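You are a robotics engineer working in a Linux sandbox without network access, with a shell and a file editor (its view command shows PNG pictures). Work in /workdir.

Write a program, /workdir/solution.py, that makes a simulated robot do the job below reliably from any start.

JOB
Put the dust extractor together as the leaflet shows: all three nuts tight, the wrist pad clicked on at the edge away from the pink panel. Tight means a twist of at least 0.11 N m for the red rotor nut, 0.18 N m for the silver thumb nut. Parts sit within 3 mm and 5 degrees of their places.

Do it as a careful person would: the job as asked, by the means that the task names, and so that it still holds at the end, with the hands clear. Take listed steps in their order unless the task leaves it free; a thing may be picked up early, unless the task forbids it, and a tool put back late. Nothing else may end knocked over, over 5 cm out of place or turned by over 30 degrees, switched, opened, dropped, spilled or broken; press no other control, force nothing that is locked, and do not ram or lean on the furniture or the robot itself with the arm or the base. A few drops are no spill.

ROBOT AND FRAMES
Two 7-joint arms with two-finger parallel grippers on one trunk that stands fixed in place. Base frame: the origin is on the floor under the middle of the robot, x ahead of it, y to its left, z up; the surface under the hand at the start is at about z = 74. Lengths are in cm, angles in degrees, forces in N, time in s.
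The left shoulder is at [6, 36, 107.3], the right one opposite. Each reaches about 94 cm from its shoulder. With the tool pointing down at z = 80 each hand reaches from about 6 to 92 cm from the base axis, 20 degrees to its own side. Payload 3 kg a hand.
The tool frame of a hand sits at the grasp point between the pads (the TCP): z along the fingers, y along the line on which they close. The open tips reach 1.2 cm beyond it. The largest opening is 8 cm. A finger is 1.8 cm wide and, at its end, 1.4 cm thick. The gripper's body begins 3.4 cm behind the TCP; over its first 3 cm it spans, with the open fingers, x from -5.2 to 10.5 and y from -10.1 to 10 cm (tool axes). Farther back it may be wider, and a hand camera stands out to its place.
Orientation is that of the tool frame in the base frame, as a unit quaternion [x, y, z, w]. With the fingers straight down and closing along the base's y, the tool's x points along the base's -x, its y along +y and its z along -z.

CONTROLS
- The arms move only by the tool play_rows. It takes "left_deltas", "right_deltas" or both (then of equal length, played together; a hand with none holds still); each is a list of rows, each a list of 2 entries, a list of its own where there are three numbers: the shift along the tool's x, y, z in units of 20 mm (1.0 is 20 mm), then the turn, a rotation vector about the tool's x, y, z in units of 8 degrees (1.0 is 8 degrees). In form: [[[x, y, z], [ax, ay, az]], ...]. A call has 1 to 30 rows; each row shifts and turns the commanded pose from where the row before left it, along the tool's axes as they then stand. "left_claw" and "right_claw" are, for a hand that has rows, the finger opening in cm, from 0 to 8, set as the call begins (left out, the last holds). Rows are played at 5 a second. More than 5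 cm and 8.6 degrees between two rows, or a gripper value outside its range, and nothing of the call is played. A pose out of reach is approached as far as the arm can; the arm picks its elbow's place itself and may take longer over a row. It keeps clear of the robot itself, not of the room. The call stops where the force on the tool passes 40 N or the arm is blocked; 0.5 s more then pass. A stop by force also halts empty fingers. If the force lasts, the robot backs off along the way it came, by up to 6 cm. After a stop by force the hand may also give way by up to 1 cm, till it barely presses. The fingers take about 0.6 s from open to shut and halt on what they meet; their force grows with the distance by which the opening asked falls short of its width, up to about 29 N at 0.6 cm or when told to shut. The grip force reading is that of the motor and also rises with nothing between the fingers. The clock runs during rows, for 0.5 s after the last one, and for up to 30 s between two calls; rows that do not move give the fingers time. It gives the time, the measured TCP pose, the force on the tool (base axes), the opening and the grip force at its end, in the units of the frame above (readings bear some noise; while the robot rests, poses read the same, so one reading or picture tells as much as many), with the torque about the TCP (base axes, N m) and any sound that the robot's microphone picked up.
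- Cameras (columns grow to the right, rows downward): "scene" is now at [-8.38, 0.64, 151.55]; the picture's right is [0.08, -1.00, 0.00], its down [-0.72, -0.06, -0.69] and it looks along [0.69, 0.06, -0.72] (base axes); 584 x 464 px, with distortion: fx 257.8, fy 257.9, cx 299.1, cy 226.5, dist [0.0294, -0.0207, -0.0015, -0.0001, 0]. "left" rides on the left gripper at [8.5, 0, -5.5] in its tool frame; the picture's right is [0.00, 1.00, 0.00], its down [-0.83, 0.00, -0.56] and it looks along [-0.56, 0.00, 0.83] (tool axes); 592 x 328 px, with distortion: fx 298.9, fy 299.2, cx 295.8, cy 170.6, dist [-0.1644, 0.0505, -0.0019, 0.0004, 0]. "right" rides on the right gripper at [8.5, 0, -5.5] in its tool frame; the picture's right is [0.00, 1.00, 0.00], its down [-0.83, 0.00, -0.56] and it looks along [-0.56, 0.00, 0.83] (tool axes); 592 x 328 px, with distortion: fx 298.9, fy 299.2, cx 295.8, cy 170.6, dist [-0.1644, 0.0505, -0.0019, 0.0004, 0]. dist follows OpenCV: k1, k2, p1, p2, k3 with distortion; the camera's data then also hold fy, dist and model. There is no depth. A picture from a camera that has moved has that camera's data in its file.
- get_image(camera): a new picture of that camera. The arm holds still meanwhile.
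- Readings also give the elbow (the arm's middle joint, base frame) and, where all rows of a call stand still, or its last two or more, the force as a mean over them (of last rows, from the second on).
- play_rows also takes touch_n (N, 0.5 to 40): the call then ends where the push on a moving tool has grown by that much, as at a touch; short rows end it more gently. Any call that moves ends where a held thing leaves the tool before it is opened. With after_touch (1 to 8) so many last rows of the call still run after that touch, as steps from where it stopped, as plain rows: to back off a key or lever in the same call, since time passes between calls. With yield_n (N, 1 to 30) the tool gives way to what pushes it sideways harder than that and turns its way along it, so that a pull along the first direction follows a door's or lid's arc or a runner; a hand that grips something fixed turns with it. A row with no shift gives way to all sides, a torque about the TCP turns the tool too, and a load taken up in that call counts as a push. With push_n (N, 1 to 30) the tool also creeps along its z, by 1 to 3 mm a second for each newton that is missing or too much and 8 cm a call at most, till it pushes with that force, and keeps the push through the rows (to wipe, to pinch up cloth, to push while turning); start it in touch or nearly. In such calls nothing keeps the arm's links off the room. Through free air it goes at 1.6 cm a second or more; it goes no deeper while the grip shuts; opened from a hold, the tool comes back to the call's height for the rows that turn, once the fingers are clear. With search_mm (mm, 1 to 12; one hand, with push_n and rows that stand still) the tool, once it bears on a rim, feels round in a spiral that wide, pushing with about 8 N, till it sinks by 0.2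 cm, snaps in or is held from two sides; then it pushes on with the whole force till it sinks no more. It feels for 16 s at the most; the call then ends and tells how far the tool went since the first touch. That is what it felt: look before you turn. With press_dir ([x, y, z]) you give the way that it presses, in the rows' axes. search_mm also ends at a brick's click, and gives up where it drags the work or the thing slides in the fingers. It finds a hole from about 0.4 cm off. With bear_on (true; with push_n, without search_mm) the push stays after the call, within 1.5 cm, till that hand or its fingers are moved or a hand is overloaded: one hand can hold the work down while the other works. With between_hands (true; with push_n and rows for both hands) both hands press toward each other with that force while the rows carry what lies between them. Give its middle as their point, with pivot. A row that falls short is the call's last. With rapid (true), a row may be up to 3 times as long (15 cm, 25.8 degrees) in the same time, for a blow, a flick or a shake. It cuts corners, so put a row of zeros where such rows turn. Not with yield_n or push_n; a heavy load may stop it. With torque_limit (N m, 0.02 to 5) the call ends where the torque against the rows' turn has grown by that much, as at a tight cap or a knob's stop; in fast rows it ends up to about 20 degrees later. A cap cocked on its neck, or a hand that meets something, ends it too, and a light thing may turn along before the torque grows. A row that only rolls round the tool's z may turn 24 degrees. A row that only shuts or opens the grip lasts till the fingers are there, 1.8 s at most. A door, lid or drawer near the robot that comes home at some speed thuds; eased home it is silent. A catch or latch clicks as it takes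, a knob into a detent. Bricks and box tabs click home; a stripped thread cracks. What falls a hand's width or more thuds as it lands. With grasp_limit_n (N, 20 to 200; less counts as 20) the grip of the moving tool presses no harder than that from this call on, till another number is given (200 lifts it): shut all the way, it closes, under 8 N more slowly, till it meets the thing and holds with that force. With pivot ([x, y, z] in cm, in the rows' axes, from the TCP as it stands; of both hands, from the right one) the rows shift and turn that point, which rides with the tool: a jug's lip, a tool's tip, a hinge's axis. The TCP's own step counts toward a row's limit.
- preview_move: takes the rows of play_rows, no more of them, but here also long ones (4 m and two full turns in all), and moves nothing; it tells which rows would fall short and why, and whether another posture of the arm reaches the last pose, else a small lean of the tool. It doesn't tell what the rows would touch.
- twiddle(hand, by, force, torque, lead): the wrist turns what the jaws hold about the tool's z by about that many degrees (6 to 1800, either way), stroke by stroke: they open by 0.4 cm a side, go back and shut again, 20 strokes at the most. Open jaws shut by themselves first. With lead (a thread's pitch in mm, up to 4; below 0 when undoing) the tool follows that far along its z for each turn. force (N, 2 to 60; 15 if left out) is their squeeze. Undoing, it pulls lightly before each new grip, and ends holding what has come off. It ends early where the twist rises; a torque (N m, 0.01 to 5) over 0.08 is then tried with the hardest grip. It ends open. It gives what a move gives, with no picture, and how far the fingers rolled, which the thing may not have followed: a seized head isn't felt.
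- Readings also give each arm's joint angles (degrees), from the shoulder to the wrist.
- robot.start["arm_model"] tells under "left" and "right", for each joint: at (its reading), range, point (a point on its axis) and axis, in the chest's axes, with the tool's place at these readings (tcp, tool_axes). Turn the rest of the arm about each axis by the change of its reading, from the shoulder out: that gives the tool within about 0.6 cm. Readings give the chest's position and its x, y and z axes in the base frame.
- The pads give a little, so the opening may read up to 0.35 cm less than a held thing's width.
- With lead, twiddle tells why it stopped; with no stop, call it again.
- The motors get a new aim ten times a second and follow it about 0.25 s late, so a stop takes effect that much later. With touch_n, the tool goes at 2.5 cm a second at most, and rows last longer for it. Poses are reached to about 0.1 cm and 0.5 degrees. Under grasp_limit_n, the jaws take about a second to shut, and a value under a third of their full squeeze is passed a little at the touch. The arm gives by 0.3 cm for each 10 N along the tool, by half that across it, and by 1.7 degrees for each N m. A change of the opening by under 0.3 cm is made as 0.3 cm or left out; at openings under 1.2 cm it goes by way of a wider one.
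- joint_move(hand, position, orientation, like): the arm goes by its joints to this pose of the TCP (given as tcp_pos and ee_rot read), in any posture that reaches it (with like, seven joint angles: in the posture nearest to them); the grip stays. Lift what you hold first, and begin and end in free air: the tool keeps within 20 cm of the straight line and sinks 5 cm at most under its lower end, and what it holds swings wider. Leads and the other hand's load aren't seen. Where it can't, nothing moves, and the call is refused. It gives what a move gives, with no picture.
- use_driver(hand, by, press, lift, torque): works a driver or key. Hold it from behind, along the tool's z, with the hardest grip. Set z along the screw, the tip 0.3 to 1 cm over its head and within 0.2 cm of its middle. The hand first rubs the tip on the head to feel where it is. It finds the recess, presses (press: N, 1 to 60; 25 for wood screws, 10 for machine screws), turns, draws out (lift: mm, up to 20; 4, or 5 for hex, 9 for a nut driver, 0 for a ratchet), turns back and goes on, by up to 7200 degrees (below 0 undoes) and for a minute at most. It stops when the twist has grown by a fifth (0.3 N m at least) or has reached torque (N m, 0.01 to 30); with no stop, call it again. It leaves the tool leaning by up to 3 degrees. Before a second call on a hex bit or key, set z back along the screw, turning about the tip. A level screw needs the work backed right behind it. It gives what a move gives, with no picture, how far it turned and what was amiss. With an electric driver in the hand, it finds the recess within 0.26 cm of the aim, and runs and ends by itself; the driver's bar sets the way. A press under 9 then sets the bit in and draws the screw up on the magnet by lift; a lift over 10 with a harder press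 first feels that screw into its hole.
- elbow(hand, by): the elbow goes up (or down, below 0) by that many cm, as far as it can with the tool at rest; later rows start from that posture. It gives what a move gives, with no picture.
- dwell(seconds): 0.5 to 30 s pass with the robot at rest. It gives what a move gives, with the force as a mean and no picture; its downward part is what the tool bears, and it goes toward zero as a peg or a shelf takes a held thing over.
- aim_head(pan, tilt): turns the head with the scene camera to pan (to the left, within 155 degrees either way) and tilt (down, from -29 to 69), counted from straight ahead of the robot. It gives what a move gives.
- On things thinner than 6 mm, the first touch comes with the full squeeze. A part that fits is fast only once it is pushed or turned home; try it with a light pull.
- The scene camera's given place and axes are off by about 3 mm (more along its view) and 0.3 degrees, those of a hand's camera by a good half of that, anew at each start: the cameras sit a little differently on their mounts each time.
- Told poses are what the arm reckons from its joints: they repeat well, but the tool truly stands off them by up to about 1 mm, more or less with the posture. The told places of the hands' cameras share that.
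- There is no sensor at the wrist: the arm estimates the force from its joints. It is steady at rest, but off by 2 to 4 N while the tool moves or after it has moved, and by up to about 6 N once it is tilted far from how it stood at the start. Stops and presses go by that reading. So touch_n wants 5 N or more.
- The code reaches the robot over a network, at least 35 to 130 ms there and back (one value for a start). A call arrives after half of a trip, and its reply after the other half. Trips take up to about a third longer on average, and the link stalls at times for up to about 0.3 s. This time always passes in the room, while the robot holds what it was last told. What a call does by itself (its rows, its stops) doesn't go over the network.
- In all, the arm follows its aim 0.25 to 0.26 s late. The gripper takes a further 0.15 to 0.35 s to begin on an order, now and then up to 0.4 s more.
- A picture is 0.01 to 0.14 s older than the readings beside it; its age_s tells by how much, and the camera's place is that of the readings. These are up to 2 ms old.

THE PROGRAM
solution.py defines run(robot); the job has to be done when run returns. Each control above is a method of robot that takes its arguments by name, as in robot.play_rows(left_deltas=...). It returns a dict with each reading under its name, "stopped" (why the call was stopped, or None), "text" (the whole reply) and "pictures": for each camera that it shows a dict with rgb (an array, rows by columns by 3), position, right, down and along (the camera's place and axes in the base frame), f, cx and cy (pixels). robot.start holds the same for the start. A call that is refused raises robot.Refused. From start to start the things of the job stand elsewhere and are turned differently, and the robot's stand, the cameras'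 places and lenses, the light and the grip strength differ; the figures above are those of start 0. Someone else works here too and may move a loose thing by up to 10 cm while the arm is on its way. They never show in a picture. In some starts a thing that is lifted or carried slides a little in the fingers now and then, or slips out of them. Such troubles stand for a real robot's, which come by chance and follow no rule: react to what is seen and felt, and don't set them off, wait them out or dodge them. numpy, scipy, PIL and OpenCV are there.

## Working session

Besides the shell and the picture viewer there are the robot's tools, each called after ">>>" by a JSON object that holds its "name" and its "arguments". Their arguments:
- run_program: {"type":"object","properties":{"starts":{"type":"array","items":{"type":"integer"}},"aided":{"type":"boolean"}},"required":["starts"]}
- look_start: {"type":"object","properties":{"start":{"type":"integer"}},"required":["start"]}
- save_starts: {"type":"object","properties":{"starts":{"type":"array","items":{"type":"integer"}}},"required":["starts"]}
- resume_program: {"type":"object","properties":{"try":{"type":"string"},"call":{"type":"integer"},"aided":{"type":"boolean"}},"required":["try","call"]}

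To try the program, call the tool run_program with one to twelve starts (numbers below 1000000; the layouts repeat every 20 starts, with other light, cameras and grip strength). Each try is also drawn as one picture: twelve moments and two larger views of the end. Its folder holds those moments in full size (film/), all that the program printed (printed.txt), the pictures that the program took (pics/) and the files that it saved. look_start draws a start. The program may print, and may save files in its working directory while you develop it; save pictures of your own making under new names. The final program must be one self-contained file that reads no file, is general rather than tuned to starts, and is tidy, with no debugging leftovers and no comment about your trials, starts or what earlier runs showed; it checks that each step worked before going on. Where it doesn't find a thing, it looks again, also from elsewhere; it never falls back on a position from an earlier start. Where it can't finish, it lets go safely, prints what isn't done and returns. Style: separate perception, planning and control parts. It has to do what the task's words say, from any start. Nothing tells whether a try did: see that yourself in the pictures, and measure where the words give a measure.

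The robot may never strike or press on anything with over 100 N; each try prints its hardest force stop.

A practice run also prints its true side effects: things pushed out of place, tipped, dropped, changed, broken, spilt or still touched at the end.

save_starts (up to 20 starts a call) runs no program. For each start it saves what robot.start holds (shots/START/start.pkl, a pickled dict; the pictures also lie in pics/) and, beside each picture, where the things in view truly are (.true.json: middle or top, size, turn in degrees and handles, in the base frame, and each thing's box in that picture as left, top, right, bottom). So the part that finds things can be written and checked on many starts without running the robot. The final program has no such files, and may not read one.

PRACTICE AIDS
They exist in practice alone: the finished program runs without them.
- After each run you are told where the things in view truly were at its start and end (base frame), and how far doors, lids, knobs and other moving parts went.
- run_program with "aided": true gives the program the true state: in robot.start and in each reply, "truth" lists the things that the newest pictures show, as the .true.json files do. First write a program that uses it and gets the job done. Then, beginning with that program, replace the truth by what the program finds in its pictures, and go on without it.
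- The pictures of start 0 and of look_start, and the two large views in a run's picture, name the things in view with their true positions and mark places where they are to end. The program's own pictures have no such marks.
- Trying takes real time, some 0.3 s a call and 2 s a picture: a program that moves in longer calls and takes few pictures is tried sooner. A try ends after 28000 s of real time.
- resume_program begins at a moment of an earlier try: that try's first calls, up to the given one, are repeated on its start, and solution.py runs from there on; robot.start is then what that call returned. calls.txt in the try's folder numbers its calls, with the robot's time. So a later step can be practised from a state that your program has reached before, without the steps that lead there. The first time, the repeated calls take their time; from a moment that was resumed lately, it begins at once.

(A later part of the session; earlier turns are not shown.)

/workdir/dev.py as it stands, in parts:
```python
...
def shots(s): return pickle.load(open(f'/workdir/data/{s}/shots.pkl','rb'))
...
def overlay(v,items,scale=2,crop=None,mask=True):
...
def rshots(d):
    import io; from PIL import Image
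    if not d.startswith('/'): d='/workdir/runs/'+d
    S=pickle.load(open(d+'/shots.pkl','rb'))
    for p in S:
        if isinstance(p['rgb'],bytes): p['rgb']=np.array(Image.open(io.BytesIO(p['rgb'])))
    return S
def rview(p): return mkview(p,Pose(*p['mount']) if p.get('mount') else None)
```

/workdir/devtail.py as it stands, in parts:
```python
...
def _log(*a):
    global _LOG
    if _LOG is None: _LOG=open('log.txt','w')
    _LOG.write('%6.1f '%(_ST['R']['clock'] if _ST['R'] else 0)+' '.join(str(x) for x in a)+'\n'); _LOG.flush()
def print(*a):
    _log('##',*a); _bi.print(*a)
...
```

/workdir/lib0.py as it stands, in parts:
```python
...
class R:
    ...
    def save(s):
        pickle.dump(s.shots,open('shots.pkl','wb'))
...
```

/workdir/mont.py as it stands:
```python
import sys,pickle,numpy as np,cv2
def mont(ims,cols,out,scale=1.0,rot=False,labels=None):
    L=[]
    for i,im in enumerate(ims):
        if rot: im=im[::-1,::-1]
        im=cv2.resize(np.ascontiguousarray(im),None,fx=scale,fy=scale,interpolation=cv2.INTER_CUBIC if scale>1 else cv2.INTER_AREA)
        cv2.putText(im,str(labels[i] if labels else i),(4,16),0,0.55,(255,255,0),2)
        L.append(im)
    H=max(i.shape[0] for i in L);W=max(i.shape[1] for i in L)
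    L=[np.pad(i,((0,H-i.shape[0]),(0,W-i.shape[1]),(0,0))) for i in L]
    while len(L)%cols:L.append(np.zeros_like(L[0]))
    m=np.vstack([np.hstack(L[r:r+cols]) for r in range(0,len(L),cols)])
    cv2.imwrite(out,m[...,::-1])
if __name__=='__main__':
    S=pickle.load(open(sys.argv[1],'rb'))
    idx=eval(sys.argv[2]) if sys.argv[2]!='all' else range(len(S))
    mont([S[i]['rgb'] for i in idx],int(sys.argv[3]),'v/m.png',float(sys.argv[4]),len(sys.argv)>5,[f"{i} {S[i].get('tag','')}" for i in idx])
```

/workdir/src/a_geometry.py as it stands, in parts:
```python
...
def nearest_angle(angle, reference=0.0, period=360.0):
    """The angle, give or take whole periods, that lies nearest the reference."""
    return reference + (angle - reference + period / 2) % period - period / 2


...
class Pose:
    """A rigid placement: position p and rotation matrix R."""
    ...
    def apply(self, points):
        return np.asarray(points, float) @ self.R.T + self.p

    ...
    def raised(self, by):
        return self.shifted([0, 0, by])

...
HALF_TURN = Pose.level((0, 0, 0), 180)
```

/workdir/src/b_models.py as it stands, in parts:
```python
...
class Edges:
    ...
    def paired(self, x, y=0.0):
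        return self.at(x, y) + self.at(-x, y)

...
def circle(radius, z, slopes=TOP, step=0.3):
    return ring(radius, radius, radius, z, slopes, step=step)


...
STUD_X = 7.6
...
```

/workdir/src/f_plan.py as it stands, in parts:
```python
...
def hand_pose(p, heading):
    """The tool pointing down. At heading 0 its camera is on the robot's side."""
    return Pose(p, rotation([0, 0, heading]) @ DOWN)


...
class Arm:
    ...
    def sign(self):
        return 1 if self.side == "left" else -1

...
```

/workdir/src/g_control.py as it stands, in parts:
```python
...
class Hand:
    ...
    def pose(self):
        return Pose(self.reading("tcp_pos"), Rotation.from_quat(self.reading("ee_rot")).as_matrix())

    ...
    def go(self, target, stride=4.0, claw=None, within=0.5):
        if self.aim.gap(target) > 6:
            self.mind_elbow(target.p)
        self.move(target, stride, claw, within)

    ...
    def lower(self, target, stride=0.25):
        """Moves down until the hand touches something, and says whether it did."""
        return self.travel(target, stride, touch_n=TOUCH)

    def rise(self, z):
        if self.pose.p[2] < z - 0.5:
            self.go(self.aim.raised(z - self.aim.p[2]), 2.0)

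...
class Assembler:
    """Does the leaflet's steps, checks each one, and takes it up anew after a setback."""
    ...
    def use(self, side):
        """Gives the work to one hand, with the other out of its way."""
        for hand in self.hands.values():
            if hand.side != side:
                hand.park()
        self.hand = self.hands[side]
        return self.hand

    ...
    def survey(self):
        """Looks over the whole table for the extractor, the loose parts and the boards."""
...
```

```bash
cd /workdir && ls runs/031_start118; grep -n "elbow" runs/031_start118/calls.txt | head; python3 - <<'P'
import pickle
S=pickle.load(open('/workdir/runs/031_start118/shots.pkl','rb'))
for p in S:
    if p['cam']=='left': print(p['call'],p['tag'],p['state']['left_tcp_pos'],p['state']['left_joint angles'],p['state']['left_elbow'])
P
```

```text
calls.txt
film
film.png
log.txt
pics
printed.txt
shots.pkl
solution.py
36:36 53.3 s elbow
64:64 130.0 s elbow
87:87 175.6 s elbow
205:205 364.3 s elbow
206:206 365.2 s elbow
212:212 375.6 s elbow
234:234 413.5 s elbow
237:237 419.8 s elbow
305:305 528.1 s elbow
306:306 529.1 s elbow
3 survey [47.48, 15.99, 103.5] [8.7, 0.7, 13.3, 120.8, 8.9, 81.1, 19.0] [14.01, 32.79, 138.81]
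5 survey [48.46, 33.01, 103.49] [-0.4, -4.0, 3.7, 126.0, 1.8, 82.0, 2.6] [11.98, 35.51, 139.39]
7 survey [63.77, 31.94, 102.68] [0.3, 21.4, 3.7, 93.3, 0.3, 87.4, 3.9] [25.2, 35.29, 133.68]
9 survey [66.04, 14.99, 102.91] [10.8, 30.9, 8.7, 78.9, 2.1, 89.8, 18.6] [28.6, 30.4, 130.19]
29 calibrate [60.79, -4.73, 96.03] [25.9, 30.1, 12.8, 93.5, -7.6, 57.2, 94.5] [25.71, 24.39, 130.6]
31 calibrate [60.8, -4.7, 96.08] [17.1, 31.6, 23.4, 93.2, -14.2, 58.0, 28.4] [27.0, 26.09, 130.18]
33 calibrate [60.78, -4.72, 96.03] [6.5, 35.1, 36.8, 92.8, -23.6, 59.8, -41.3] [28.89, 28.4, 129.41]
35 calibrate [60.79, -4.72, 96.05] [-2.6, 40.8, 49.6, 91.8, -33.7, 63.5, -111.1] [30.9, 30.9, 127.7]
38 find_pink_panel [63.95, 3.75, 93.02] [20.3, 28.8, 9.9, 99.9, -6.0, 51.8, -77.4] [26.52, 26.9, 131.1]
40 locate rotor [42.83, 18.63, 89.99] [25.9, -5.4, -0.7, 154.8, 0.1, 30.5, 44.8] [10.8, 33.8, 139.5]
42 locate rotor [44.37, 22.37, 89.99] [27.8, -5.4, -8.5, 154.7, -1.4, 30.6, -44.1] [11.1, 34.7, 139.5]
45 inspect rotor [45.41, 19.72, 82.61] [29.9, 10.1, -6.8, 151.1, 3.4, 19.0, -4.1] [18.28, 30.0, 137.01]
53 aim rotor [60.94, -4.82, 87.19] [37.5, 37.1, -1.1, 95.0, 1.0, 47.9, -0.4] [26.4, 20.49, 127.5]
59 look_down [60.95, -4.81, 91.97] [36.7, 32.9, -0.1, 94.4, 0.1, 52.8, -0.2] [25.28, 21.6, 129.41]
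61 locate red nut [44.79, 34.46, 90.02] [20.3, -8.9, -19.1, 158.3, -5.6, 29.9, 49.0] [9.59, 37.6, 139.71]
63 locate red nut [44.85, 38.47, 90.05] [29.4, -9.8, -35.1, 157.8, -10.7, 30.8, -37.5] [9.41, 39.49, 139.61]
66 locate red nut [46.91, 39.14, 90.07] [34.7, -6.4, -40.3, 153.9, -8.3, 31.4, -84.1] [11.32, 38.8, 139.38]
68 locate red nut [44.42, 37.57, 90.1] [25.5, -10.3, -29.6, 158.7, -10.4, 30.7, -17.5] [9.0, 39.1, 139.7]
70 locate red nut [44.29, 35.23, 90.11] [20.8, -9.9, -21.0, 159.0, -6.8, 30.4, 29.7] [9.09, 38.0, 139.79]
72 locate red nut [46.87, 33.71, 90.06] [15.7, -5.2, -12.8, 154.2, -2.4, 31.2, 91.8] [11.5, 36.4, 139.49]
75 inspect red nut [46.79, 36.45, 81.77] [17.0, 10.0, -15.5, 154.3, 9.7, 16.1, 82.6] [19.41, 34.19, 137.0]
89 locate red nut [45.73, 30.31, 89.9] [139.8, 9.3, -129.2, 155.5, 13.8, 31.1, 35.1] [10.11, 31.1, 139.3]
91 locate red nut [46.05, 34.12, 90.05] [136.5, 9.3, -131.5, 155.5, 13.4, 31.4, -54.7] [10.5, 31.68, 139.4]
94 inspect red nut [48.02, 31.75, 81.6] [136.9, -16.9, -137.5, 149.8, -33.9, 20.8, 24.2] [20.79, 42.22, 135.81]
102 aim red nut [60.87, -4.83, 86.12] [163.6, -78.5, -100.7, 89.9, -78.0, 79.5, 34.6] [38.3, 37.01, 112.1]
204 look_down [60.97, -4.85, 92.07] [162.7, -79.7, -92.3, 89.1, -79.7, 87.8, 34.9] [38.2, 37.4, 112.6]
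208 locate frame [66.3, 15.4, 90.02] [139.1, -64.8, -103.4, 102.6, -67.5, 72.6, 81.5] [33.51, 49.19, 119.0]
214 locate frame [66.32, 15.35, 89.98] [157.5, -37.3, -133.7, 105.7, -33.6, 51.7, 66.2] [30.2, 39.6, 129.0]
216 locate frame [67.48, 19.22, 89.89] [141.4, -50.9, -115.7, 103.5, -52.2, 61.9, -14.5] [31.62, 46.89, 124.4]
219 inspect frame [68.78, 16.69, 82.43] [152.8, -54.7, -127.9, 98.7, -52.3, 54.3, 58.5] [34.5, 43.32, 121.41]
227 aim frame [61.04, -4.67, 87.06] [163.7, -75.9, -101.8, 90.0, -75.7, 78.5, -40.6] [38.1, 36.91, 113.39]
233 look_down [61.09, -4.69, 91.97] [162.9, -76.2, -95.4, 89.2, -76.3, 85.0, 34.5] [37.88, 37.19, 114.11]
308 locate silver nut [61.31, 31.25, 89.92] [139.6, -22.2, -134.3, 125.0, -24.3, 41.8, 61.7] [22.99, 42.7, 134.39]
314 locate silver nut [61.3, 31.26, 90.01] [138.5, -22.5, -133.2, 125.1, -24.9, 41.9, 62.4] [22.91, 43.02, 134.29]
320 locate silver nut [61.3, 31.16, 89.98] [137.7, -22.9, -132.3, 125.1, -25.5, 41.9, 62.6] [22.99, 43.21, 134.31]
326 locate silver nut [61.29, 31.19, 90.02] [138.8, -22.3, -133.6, 125.2, -24.5, 41.6, 61.9] [22.89, 42.8, 134.41]
332 locate silver nut [61.31, 31.15, 90.0] [136.9, -23.2, -131.5, 124.9, -25.8, 42.4, 62.8] [22.99, 43.39, 134.2]
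338 locate silver nut [61.27, 31.24, 89.99] [137.7, -22.8, -132.5, 125.1, -25.1, 42.1, 62.2] [22.9, 43.2, 134.29]
344 locate silver nut [61.26, 31.29, 89.95] [137.5, -22.9, -132.2, 125.0, -25.8, 42.2, 62.9] [22.99, 43.31, 134.19]
350 locate silver nut [61.29, 31.3, 89.98] [139.0, -22.3, -133.9, 125.0, -24.0, 41.9, 61.6] [23.02, 42.82, 134.41]
356 locate silver nut [61.27, 31.34, 89.94] [138.3, -22.5, -133.1, 125.2, -25.2, 41.8, 62.5] [22.91, 42.98, 134.28]
362 locate silver nut [61.26, 31.22, 90.07] [137.4, -22.9, -132.1, 125.0, -25.7, 42.2, 62.7] [22.9, 43.2, 134.3]
```

```bash
cd /workdir && grep -h "refused" runs/029_start11*/log.txt | cut -c1-400 | head -5; grep -n "def mind_elbow" -A22 runs/029_start116/solution.py; grep -n "def posture" -A12 runs/029_start116/solution.py; W=220 ./L2 029_start116 "refused" 14 3; sed -n 78,88p runs/031_start118/calls.txt; W=220 ./L2 031_start118 "c84 " 5 5
```

```text
 369.2 ## red nut: a call was refused: it found no way there; nothing moved
1288:    def mind_elbow(self, p):
1289-        """Prepares the elbow for work at a place. It changes sides with the hand high and in the open."""
1290-        inward = self.arm.reach_to(p) < NEAR + 4 * self.elbow_inward
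1291-        if inward != self.elbow_inward:
1292-            bearing = self.arm.bearing(p if inward else self.aim.p)
1293-            self.rise(92)
1294-            place = self.arm.shoulder + rotation([0, 0, bearing]) @ [NEAR + 10, 0, 0]
1295-            self.move(Pose([*place[:2], self.aim.p[2]], self.aim.R))
1296-            self.set_elbow(inward)
1297-        elif not inward and abs(self.reading("joint angles")[2]) > 30 and self.aim.p[2] > 89:
1298-            self.set_elbow(False)
1299-
1300-    def go(self, target, stride=4.0, claw=None, within=0.5):
1301-        if self.aim.gap(target) > 6:
1302-            self.mind_elbow(target.p)
1303-        self.move(target, stride, claw, within)
1304-
1305-    def move(self, target, stride=4.0, claw=None, within=0.5):
1306-        """Moves through free air. A miss that the joints' play does not explain is an error of the aim."""
1307-        for _ in range(3):
1308-            if self.travel(target, stride, claw=claw):
1309-                raise Setback(f"the {self.side} hand was stopped: {self.readings['stopped']}")
1310-            miss = self.aim.inverse() @ self.pose
946:    def posture(self, tool, inward):
947-        """Rough joint angles for a hand pose, with the elbow over the arm or swung inward."""
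948-        turn = -self.sign * self.bearing(tool.p)
949-        upright = np.array([turn, 10, 0, 135, 0, 40, turn + self.sign * self.heading(tool)])
950-        return upright + inward * np.array([85, 30, -90, 10, 55, 10, -35])
951-
952-    def headings(self, p, margin=15.0):
953-        """The lowest and the highest heading that the hand can take there."""
954-        return np.sort(self.bearing(p) + self.sign * self.roll_range) + [margin, -margin]
955-
956-    def heading(self, tool):
957-        """A pose's heading, counted the way that the wrist can turn to it."""
958-        return nearest_angle(heading_of(tool), self.headings(tool.p).mean())
353.3 c194 l 11 {'claw': 7.0} p [40.82, 38.71, 90.04] h-40.7 F [-0.5, -0.7, 0.5] w 6.95 0.2 j7 -93.5 ey 7.29 
353.3 find red nut 0.74(42.81 36.84 74.79 y0.0 t1.5) 
353.3 located (42.82 36.82 74.80 y0.0 t0.0) T[42.8 36.8 74.8 y63 t0]
355.5 c196 l 6 {'claw': 4.0} p [42.83, 36.89, 90.04] h-0.0 F [-1.1, -0.9, 0.7] w 3.96 0.1 j7 -50.8 ey 6.21 
356.9 c197 l 4 p [42.87, 36.77, 81.65] h-0.1 F [-1.6, 0.2, 0.1] w 3.96 0.1 j7 -54.9 ey 5.69 
356.9 approach (42.82 36.84 74.80 y-0.0 t0.0) T[42.8 36.8 74.8 y63 t0] heading 0 lean 0 open 4.0 drawback 0 crowd 0
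358.3 c199 l 2 {'claw': 4.0} p [42.87, 36.77, 81.65] h-0.1 F [-1.5, 0.3, 0.2] w 3.96 0.1 j7 -55.0 ey 5.69 
359.5 c200 l 3 p [42.84, 36.84, 78.33] h-0.1 F [-0.1, 0.2, 0.2] w 3.96 0.2 j7 -57.1 ey 5.5 
361.9 c201 l 9 {'touch_n': 6.0} p [42.81, 36.84, 76.14] h-0.1 F [-1.3, 0.1, 1.2] w 3.96 0.0 j7 -58.3 ey 5.41 
363.1 c202 l 1 {'claw': 0} p [42.81, 36.84, 76.14] h-0.1 F [-1.4, 0.1, 1.2] w 2.41 33.6 j7 -58.3 ey 5.41 
364.7 c203 l 5 p [42.81, 36.83, 77.61] h-0.1 F [-0.7, -0.4, -0.2] w 2.41 32.7 j7 -57.6 ey 5.6 
366.3 c204 l 5 p [42.72, 36.9, 86.16] h-0.1 F [-1.4, 0.0, -1.5] w 2.41 33.6 j7 -53.0 ey 6.12 
367.8 c205 l 4 p [42.76, 36.84, 92.02] h-0.1 F [-0.8, -0.8, -0.9] w 2.41 33.1 j7 -50.2 ey 6.39 
369.2 c206 l 4 p [54.03, 37.13, 92.06] h-0.1 F [-1.0, -0.4, -1.1] w 2.41 32.7 j7 -47.4 ey 8.38 
369.2 ## red nut: a call was refused: it found no way there; nothing moved
369.2 > let_go call 207
371.5 c208 l 6 p [42.82, 36.84, 92.01] h-0.1 F [0.1, -0.3, 0.4] w 2.41 33.2 j7 -49.9 ey 6.5 
373.7 c209 l 8 p [42.79, 36.8, 78.18] h-0.1 F [-0.7, -1.0, 0.7] w 2.41 32.6 j7 -57.3 ey 5.68 
78 158.8 s play_rows
79 160.1 s play_rows
80 161.7 s play_rows
81 163.4 s play_rows
82 164.8 s play_rows
83 166.1 s play_rows
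84 169.0 s play_rows
85 170.1 s play_rows
86 172.5 s play_rows
87 175.6 s elbow
88 178.3 s play_rows
161.7 ## red nut: it leans and is laid flat first
161.7 > let_go call 80
163.4 c81 l 3 p [46.88, 36.42, 80.96] h89.7 F [-1.2, -3.6, 0.2] w 2.32 38.0 j7 80.8 ey 33.87 
164.8 c82 l 4 p [47.79, 31.61, 80.95] h89.9 F [-2.0, -1.2, 1.4] w 2.32 38.2 j7 118.0 ey 25.51 
166.1 c83 l 3 p [47.8, 31.66, 78.93] h90.0 F [-1.7, -1.2, 1.6] w 2.32 37.9 j7 114.8 ey 23.31 
169.0 c84 l 16 {'touch_n': 6.0} p [47.8, 31.65, 76.72] h90.0 F [-1.4, -1.3, 2.2] w 2.32 38.2 j7 102.7 ey 19.5 ['stopped in row 12 : the force on the tool changed by as much as was asked']
170.1 c85 l 1 {'claw': 3.82} p [47.8, 31.66, 76.72] h90.0 F [-1.6, -1.2, 1.3] w 3.83 0.0 j7 102.7 ey 19.5 
172.5 c86 l 9 p [47.82, 31.57, 91.98] h89.8 F [-2.6, -1.2, 1.1] w 3.83 0.0 j7 96.6 ey 21.59 
172.5 > make_room red nut call 86
175.6 c87 l 0 elbow p [47.84, 31.61, 91.99] h89.8 F [-1.5, -1.7, 2.2] w 3.83 0.1 j7 115.7 ey 30.5 
178.3 c88 l 10 {'claw': 7.0} p [45.73, 30.31, 89.9] h36.7 F [-1.7, -1.6, 0.9] w 7.02 0.1 j7 35.1 ey 31.1 
```

```bash
cd /workdir && ls runs/031_start101/film; python3 - <<'P'
from PIL import Image
import glob
fs=sorted(glob.glob('/workdir/runs/031_start101/film/*'))
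print([ (f.split('/')[-1],Image.open(f).size) for f in fs])
P
```

```text
00_0s.png
01_25s.png
02_87s.png
03_111s.png
04_142s.png
05_179s.png
06_237s.png
07_297s.png
08_368s.png
09_457s.png
10_596s.png
11_729s.png
[('00_0s.png', (640, 400)), ('01_25s.png', (640, 400)), ('02_87s.png', (640, 400)), ('03_111s.png', (640, 400)), ('04_142s.png', (640, 400)), ('05_179s.png', (640, 400)), ('06_237s.png', (640, 400)), ('07_297s.png', (640, 400)), ('08_368s.png', (640, 400)), ('09_457s.png', (640, 400)), ('10_596s.png', (640, 400)), ('11_729s.png', (640, 400))]
```

View /workdir/runs/031_start101/film.png

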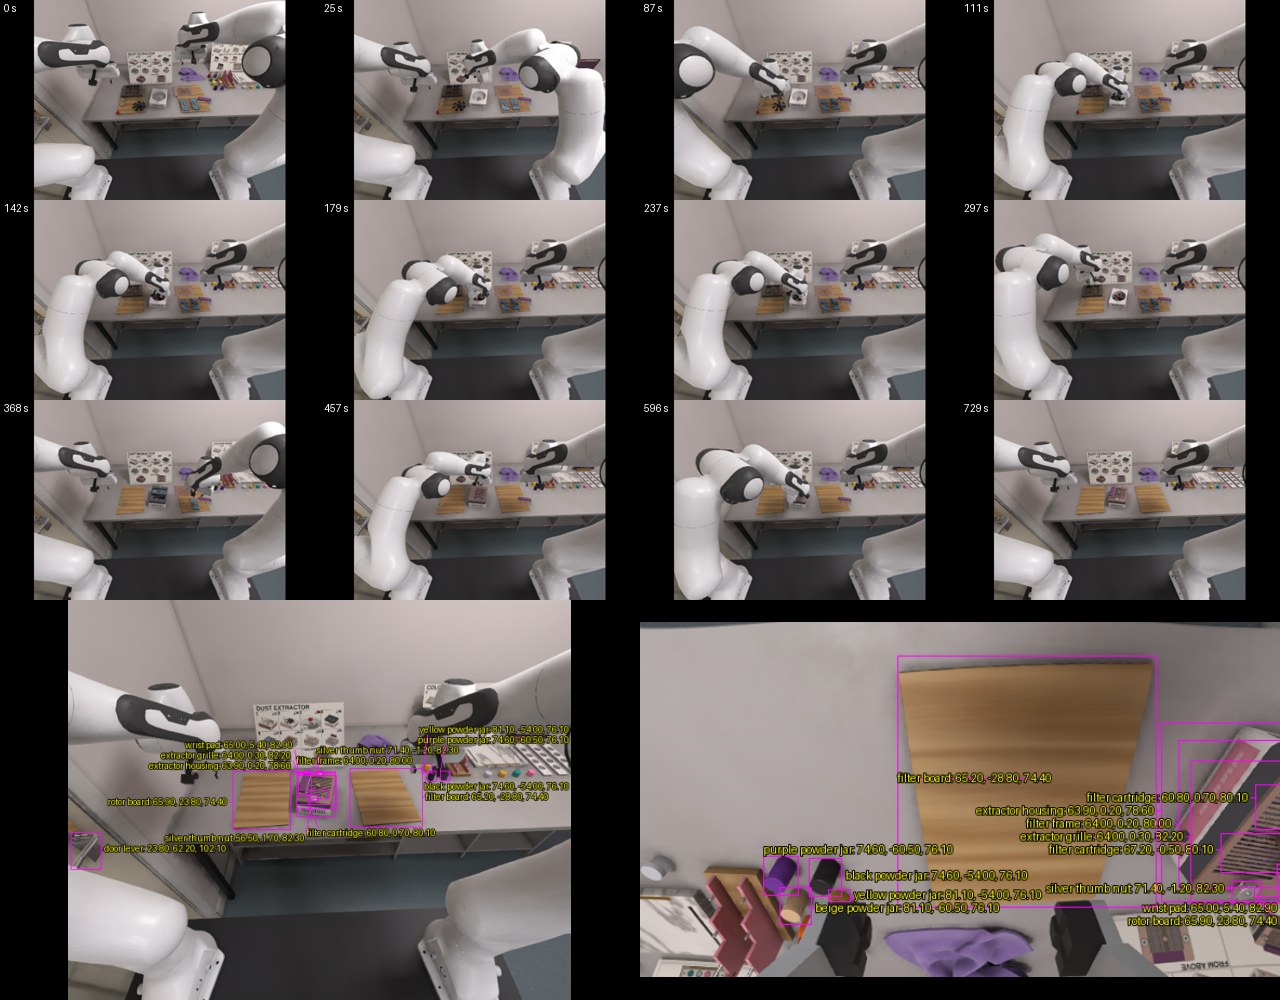

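```bash
cd /workdir && cat > x3.py <<'P'
def run(robot):
    A=Assembler(robot); A.survey(); sc=A.scene; hand=A.use('right')
    H=min((sc.housing,sc.housing@HALF_TURN),key=lambda h:h.apply([1,0,0])[0])
    stud=H.apply([STUD_X,0,9.3]); out=H.R[:,0]
    pts=[(x,y) for x in(-2.6,-3.4,-4.2,-5.0) for y in (0,1.5,-1.5,3,-3,5,7.5,-7.5)]+[(x,y) for x in(2.6,3.5,5,7,9.5) for y in (0,2,-2,3.5,6)]
    res={}
    for x,y in pts:
        # tool x points from the tcp to the stud when x>0
        tx=-out*np.sign(x); h=np.degrees(np.arctan2(-tx[1],-tx[0]))
        R=hand_pose([0,0,0],h).R; p=stud-R@[x,y,0]
        top=hand_pose([*p[:2],stud[2]-3.4+1.2],h)
        try:
            if abs(nearest_angle(hand.heading-h))>5: hand.rise(90); hand.go(top.raised(90-top.p[2]),claw=1.0)
            hand.go(top)
            t=hand.lower(top.raised(-4.4),0.25); z=stud[2]-hand.pose.p[2]
            res[x,y]=(round(z,1),t); hand.go(top)
        except Setback as s: _log('x',s)
    for k,v in res.items(): _log('PROBE',k,v)
    hand.rise(92)
P
./mk x3.py
```

```text
(no output)
```

>>> {"name": "run_program", "arguments": {"starts": [101], "aided": true}}

```text
start 101: the program ran to its end; ended at 462 s after 215 calls; force stops 0; side effects: none; picture: runs/032_start101/film.png
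truly, at the start (base frame, cm): extractor housing middle [64.1, 0.0, 78.6], turned -9.0 degrees; extractor rotor middle [56.1, 16.6, 75.7], turned 91.0 degrees; filter frame middle [73.9, 24.2, 76.2], turned -87.0 degrees; filter cartridge middle [55.8, -21.1, 76.0], turned -87.0 degrees; filter cartridge middle [56.3, -29.9, 76.0], turned -87.0 degrees; extractor grille middle [73.6, -23.5, 75.6], turned -90.0 degrees; red rotor nut middle [50.1, 32.8, 75.3], turned -54.0 degrees; silver thumb nut middle [58.1, 30.9, 75.4], turned -87.0 degrees; silver thumb nut middle [63.6, 31.2, 75.4], turned -87.0 degrees; wrist pad middle [60.6, -39.5, 75.9], turned -105.0 degrees; filter board middle [65.2, -28.8, 74.4], turned -87.0 degrees; door lever middle [23.8, 62.2, 102.1], turned to -0.0 degrees (shut 0.0, open 40.0); rotor board middle [65.9, 23.8, 74.4], turned -87.0 degrees
truly, at the end (base frame, cm): extractor housing middle [64.1, 0.0, 78.6], turned -9.0 degrees; extractor rotor middle [56.1, 16.6, 75.7], turned 91.0 degrees; filter frame middle [73.9, 24.2, 76.2], turned -87.0 degrees; filter cartridge middle [55.8, -21.1, 76.0], turned -87.0 degrees; filter cartridge middle [56.3, -29.9, 76.0], turned -87.0 degrees; extractor grille middle [73.6, -23.5, 75.6], turned -90.0 degrees; red rotor nut middle [50.1, 32.8, 75.3], turned -54.0 degrees; silver thumb nut middle [58.1, 30.9, 75.4], turned -87.0 degrees; silver thumb nut middle [63.6, 31.2, 75.4], turned -87.0 degrees; wrist pad middle [60.6, -39.5, 75.9], turned -105.0 degrees; rotor board middle [65.9, 23.8, 74.4], turned -87.0 degrees; door lever middle [23.8, 62.2, 102.1], turned to -0.0 degrees (shut 0.0, open 40.0); filter board middle [65.2, -28.8, 74.4], turned -87.0 degrees
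truly, parts that move: door lever turns from 0 (shut) to 40 (open) degrees: -0 at the start, -0 to -0 on the way, -0 at the end
```

```bash
cd /workdir && grep PROBE runs/032_start101/log.txt | sed 's/.*PROBE//; s/np.float64//' | paste - - - - ; grep " x " runs/032_start101/log.txt | head
```

```text
 (-2.6, 0) ((6.6), False)	 (-2.6, 1.5) ((6.6), False)	 (-2.6, -1.5) ((6.6), False)	 (-2.6, 3) ((6.5), False)
 (-2.6, -3) ((6.7), False)	 (-2.6, 5) ((6.6), False)	 (-2.6, 7.5) ((6.5), False)	 (-2.6, -7.5) ((6.5), False)
 (-3.4, 0) ((4.6), True)	 (-3.4, 1.5) ((4.6), True)	 (-3.4, -1.5) ((4.6), True)	 (-3.4, 3) ((6.6), False)
 (-3.4, -3) ((6.7), False)	 (-3.4, 5) ((6.6), False)	 (-3.4, 7.5) ((6.5), False)	 (-3.4, -7.5) ((6.6), False)
 (-4.2, 0) ((4.6), True)	 (-4.2, 1.5) ((4.6), True)	 (-4.2, -1.5) ((4.6), True)	 (-4.2, 3) ((6.5), False)
 (-4.2, -3) ((6.7), False)	 (-4.2, 5) ((6.5), False)	 (-4.2, 7.5) ((6.5), False)	 (-4.2, -7.5) ((6.6), False)
 (-5.0, 0) ((4.6), True)	 (-5.0, 1.5) ((4.6), True)	 (-5.0, -1.5) ((4.6), True)	 (-5.0, 3) ((6.5), False)
 (-5.0, -3) ((6.6), False)	 (-5.0, 5) ((6.6), False)	 (-5.0, 7.5) ((6.5), False)	 (-5.0, -7.5) ((6.6), False)
 (2.6, 0) ((6.5), False)	 (2.6, 2) ((6.6), False)	 (2.6, -2) ((6.5), False)	 (2.6, 3.5) ((6.7), False)
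 (2.6, 6) ((6.6), False)	 (3.5, 0) ((6.6), False)	 (3.5, 2) ((6.5), False)	 (3.5, -2) ((6.5), False)
 (3.5, 3.5) ((6.6), False)	 (3.5, 6) ((6.5), False)	 (5, 0) ((6.5), False)	 (5, 2) ((6.6), False)
 (5, -2) ((6.5), False)	 (5, 3.5) ((6.6), False)	 (5, 6) ((6.5), False)	 (7, 0) ((6.5), False)
 (7, 2) ((6.6), False)	 (7, -2) ((6.6), False)	 (7, 3.5) ((6.6), False)	 (7, 6) ((6.5), False)
 (9.5, 0) ((5.0), True)	 (9.5, 2) ((6.5), False)	 (9.5, -2) ((6.5), False)	 (9.5, 3.5) ((6.5), False)
 (9.5, 6) ((6.6), False)			
```

```bash
cd /workdir && python3 - <<'P'
from dev import *
from PIL import Image
S=rshots('031_start101')
P_=[p for p in S if p['tag'].startswith('aim wrist') or p['tag'].startswith('inspect grille') or p['tag']=='look_down']
print([(p['call'],p['tag']) for p in P_])
# pegs: overlay guesses on the views taken after the grille is fitted
out=[]
for p in [q for q in S if q['housing'] and q['housing'][2]==7 and q['tag']=='look_down'][:1]+[q for q in S if q['housing'] and q['housing'][2]==8 and q['tag']=='look_down'][:1]:
    v=rview(p); H=Pose(*p['housing'][:2])
    e=circle(0.3,8.5).paired(3.5,5.2)
    out.append(overlay(v,[(e,H)],scale=3,crop=110,mask=False))
Image.fromarray(np.hstack(out)).save('v/a.png')
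P
```

```text
[(60, 'look_down'), (177, 'look_down'), (200, 'look_down'), (222, 'look_down'), (243, 'look_down'), (245, 'look_down'), (252, 'inspect grille'), (266, 'look_down'), (340, 'look_down'), (415, 'look_down'), (431, 'aim wrist pad'), (439, 'look_down')]
```

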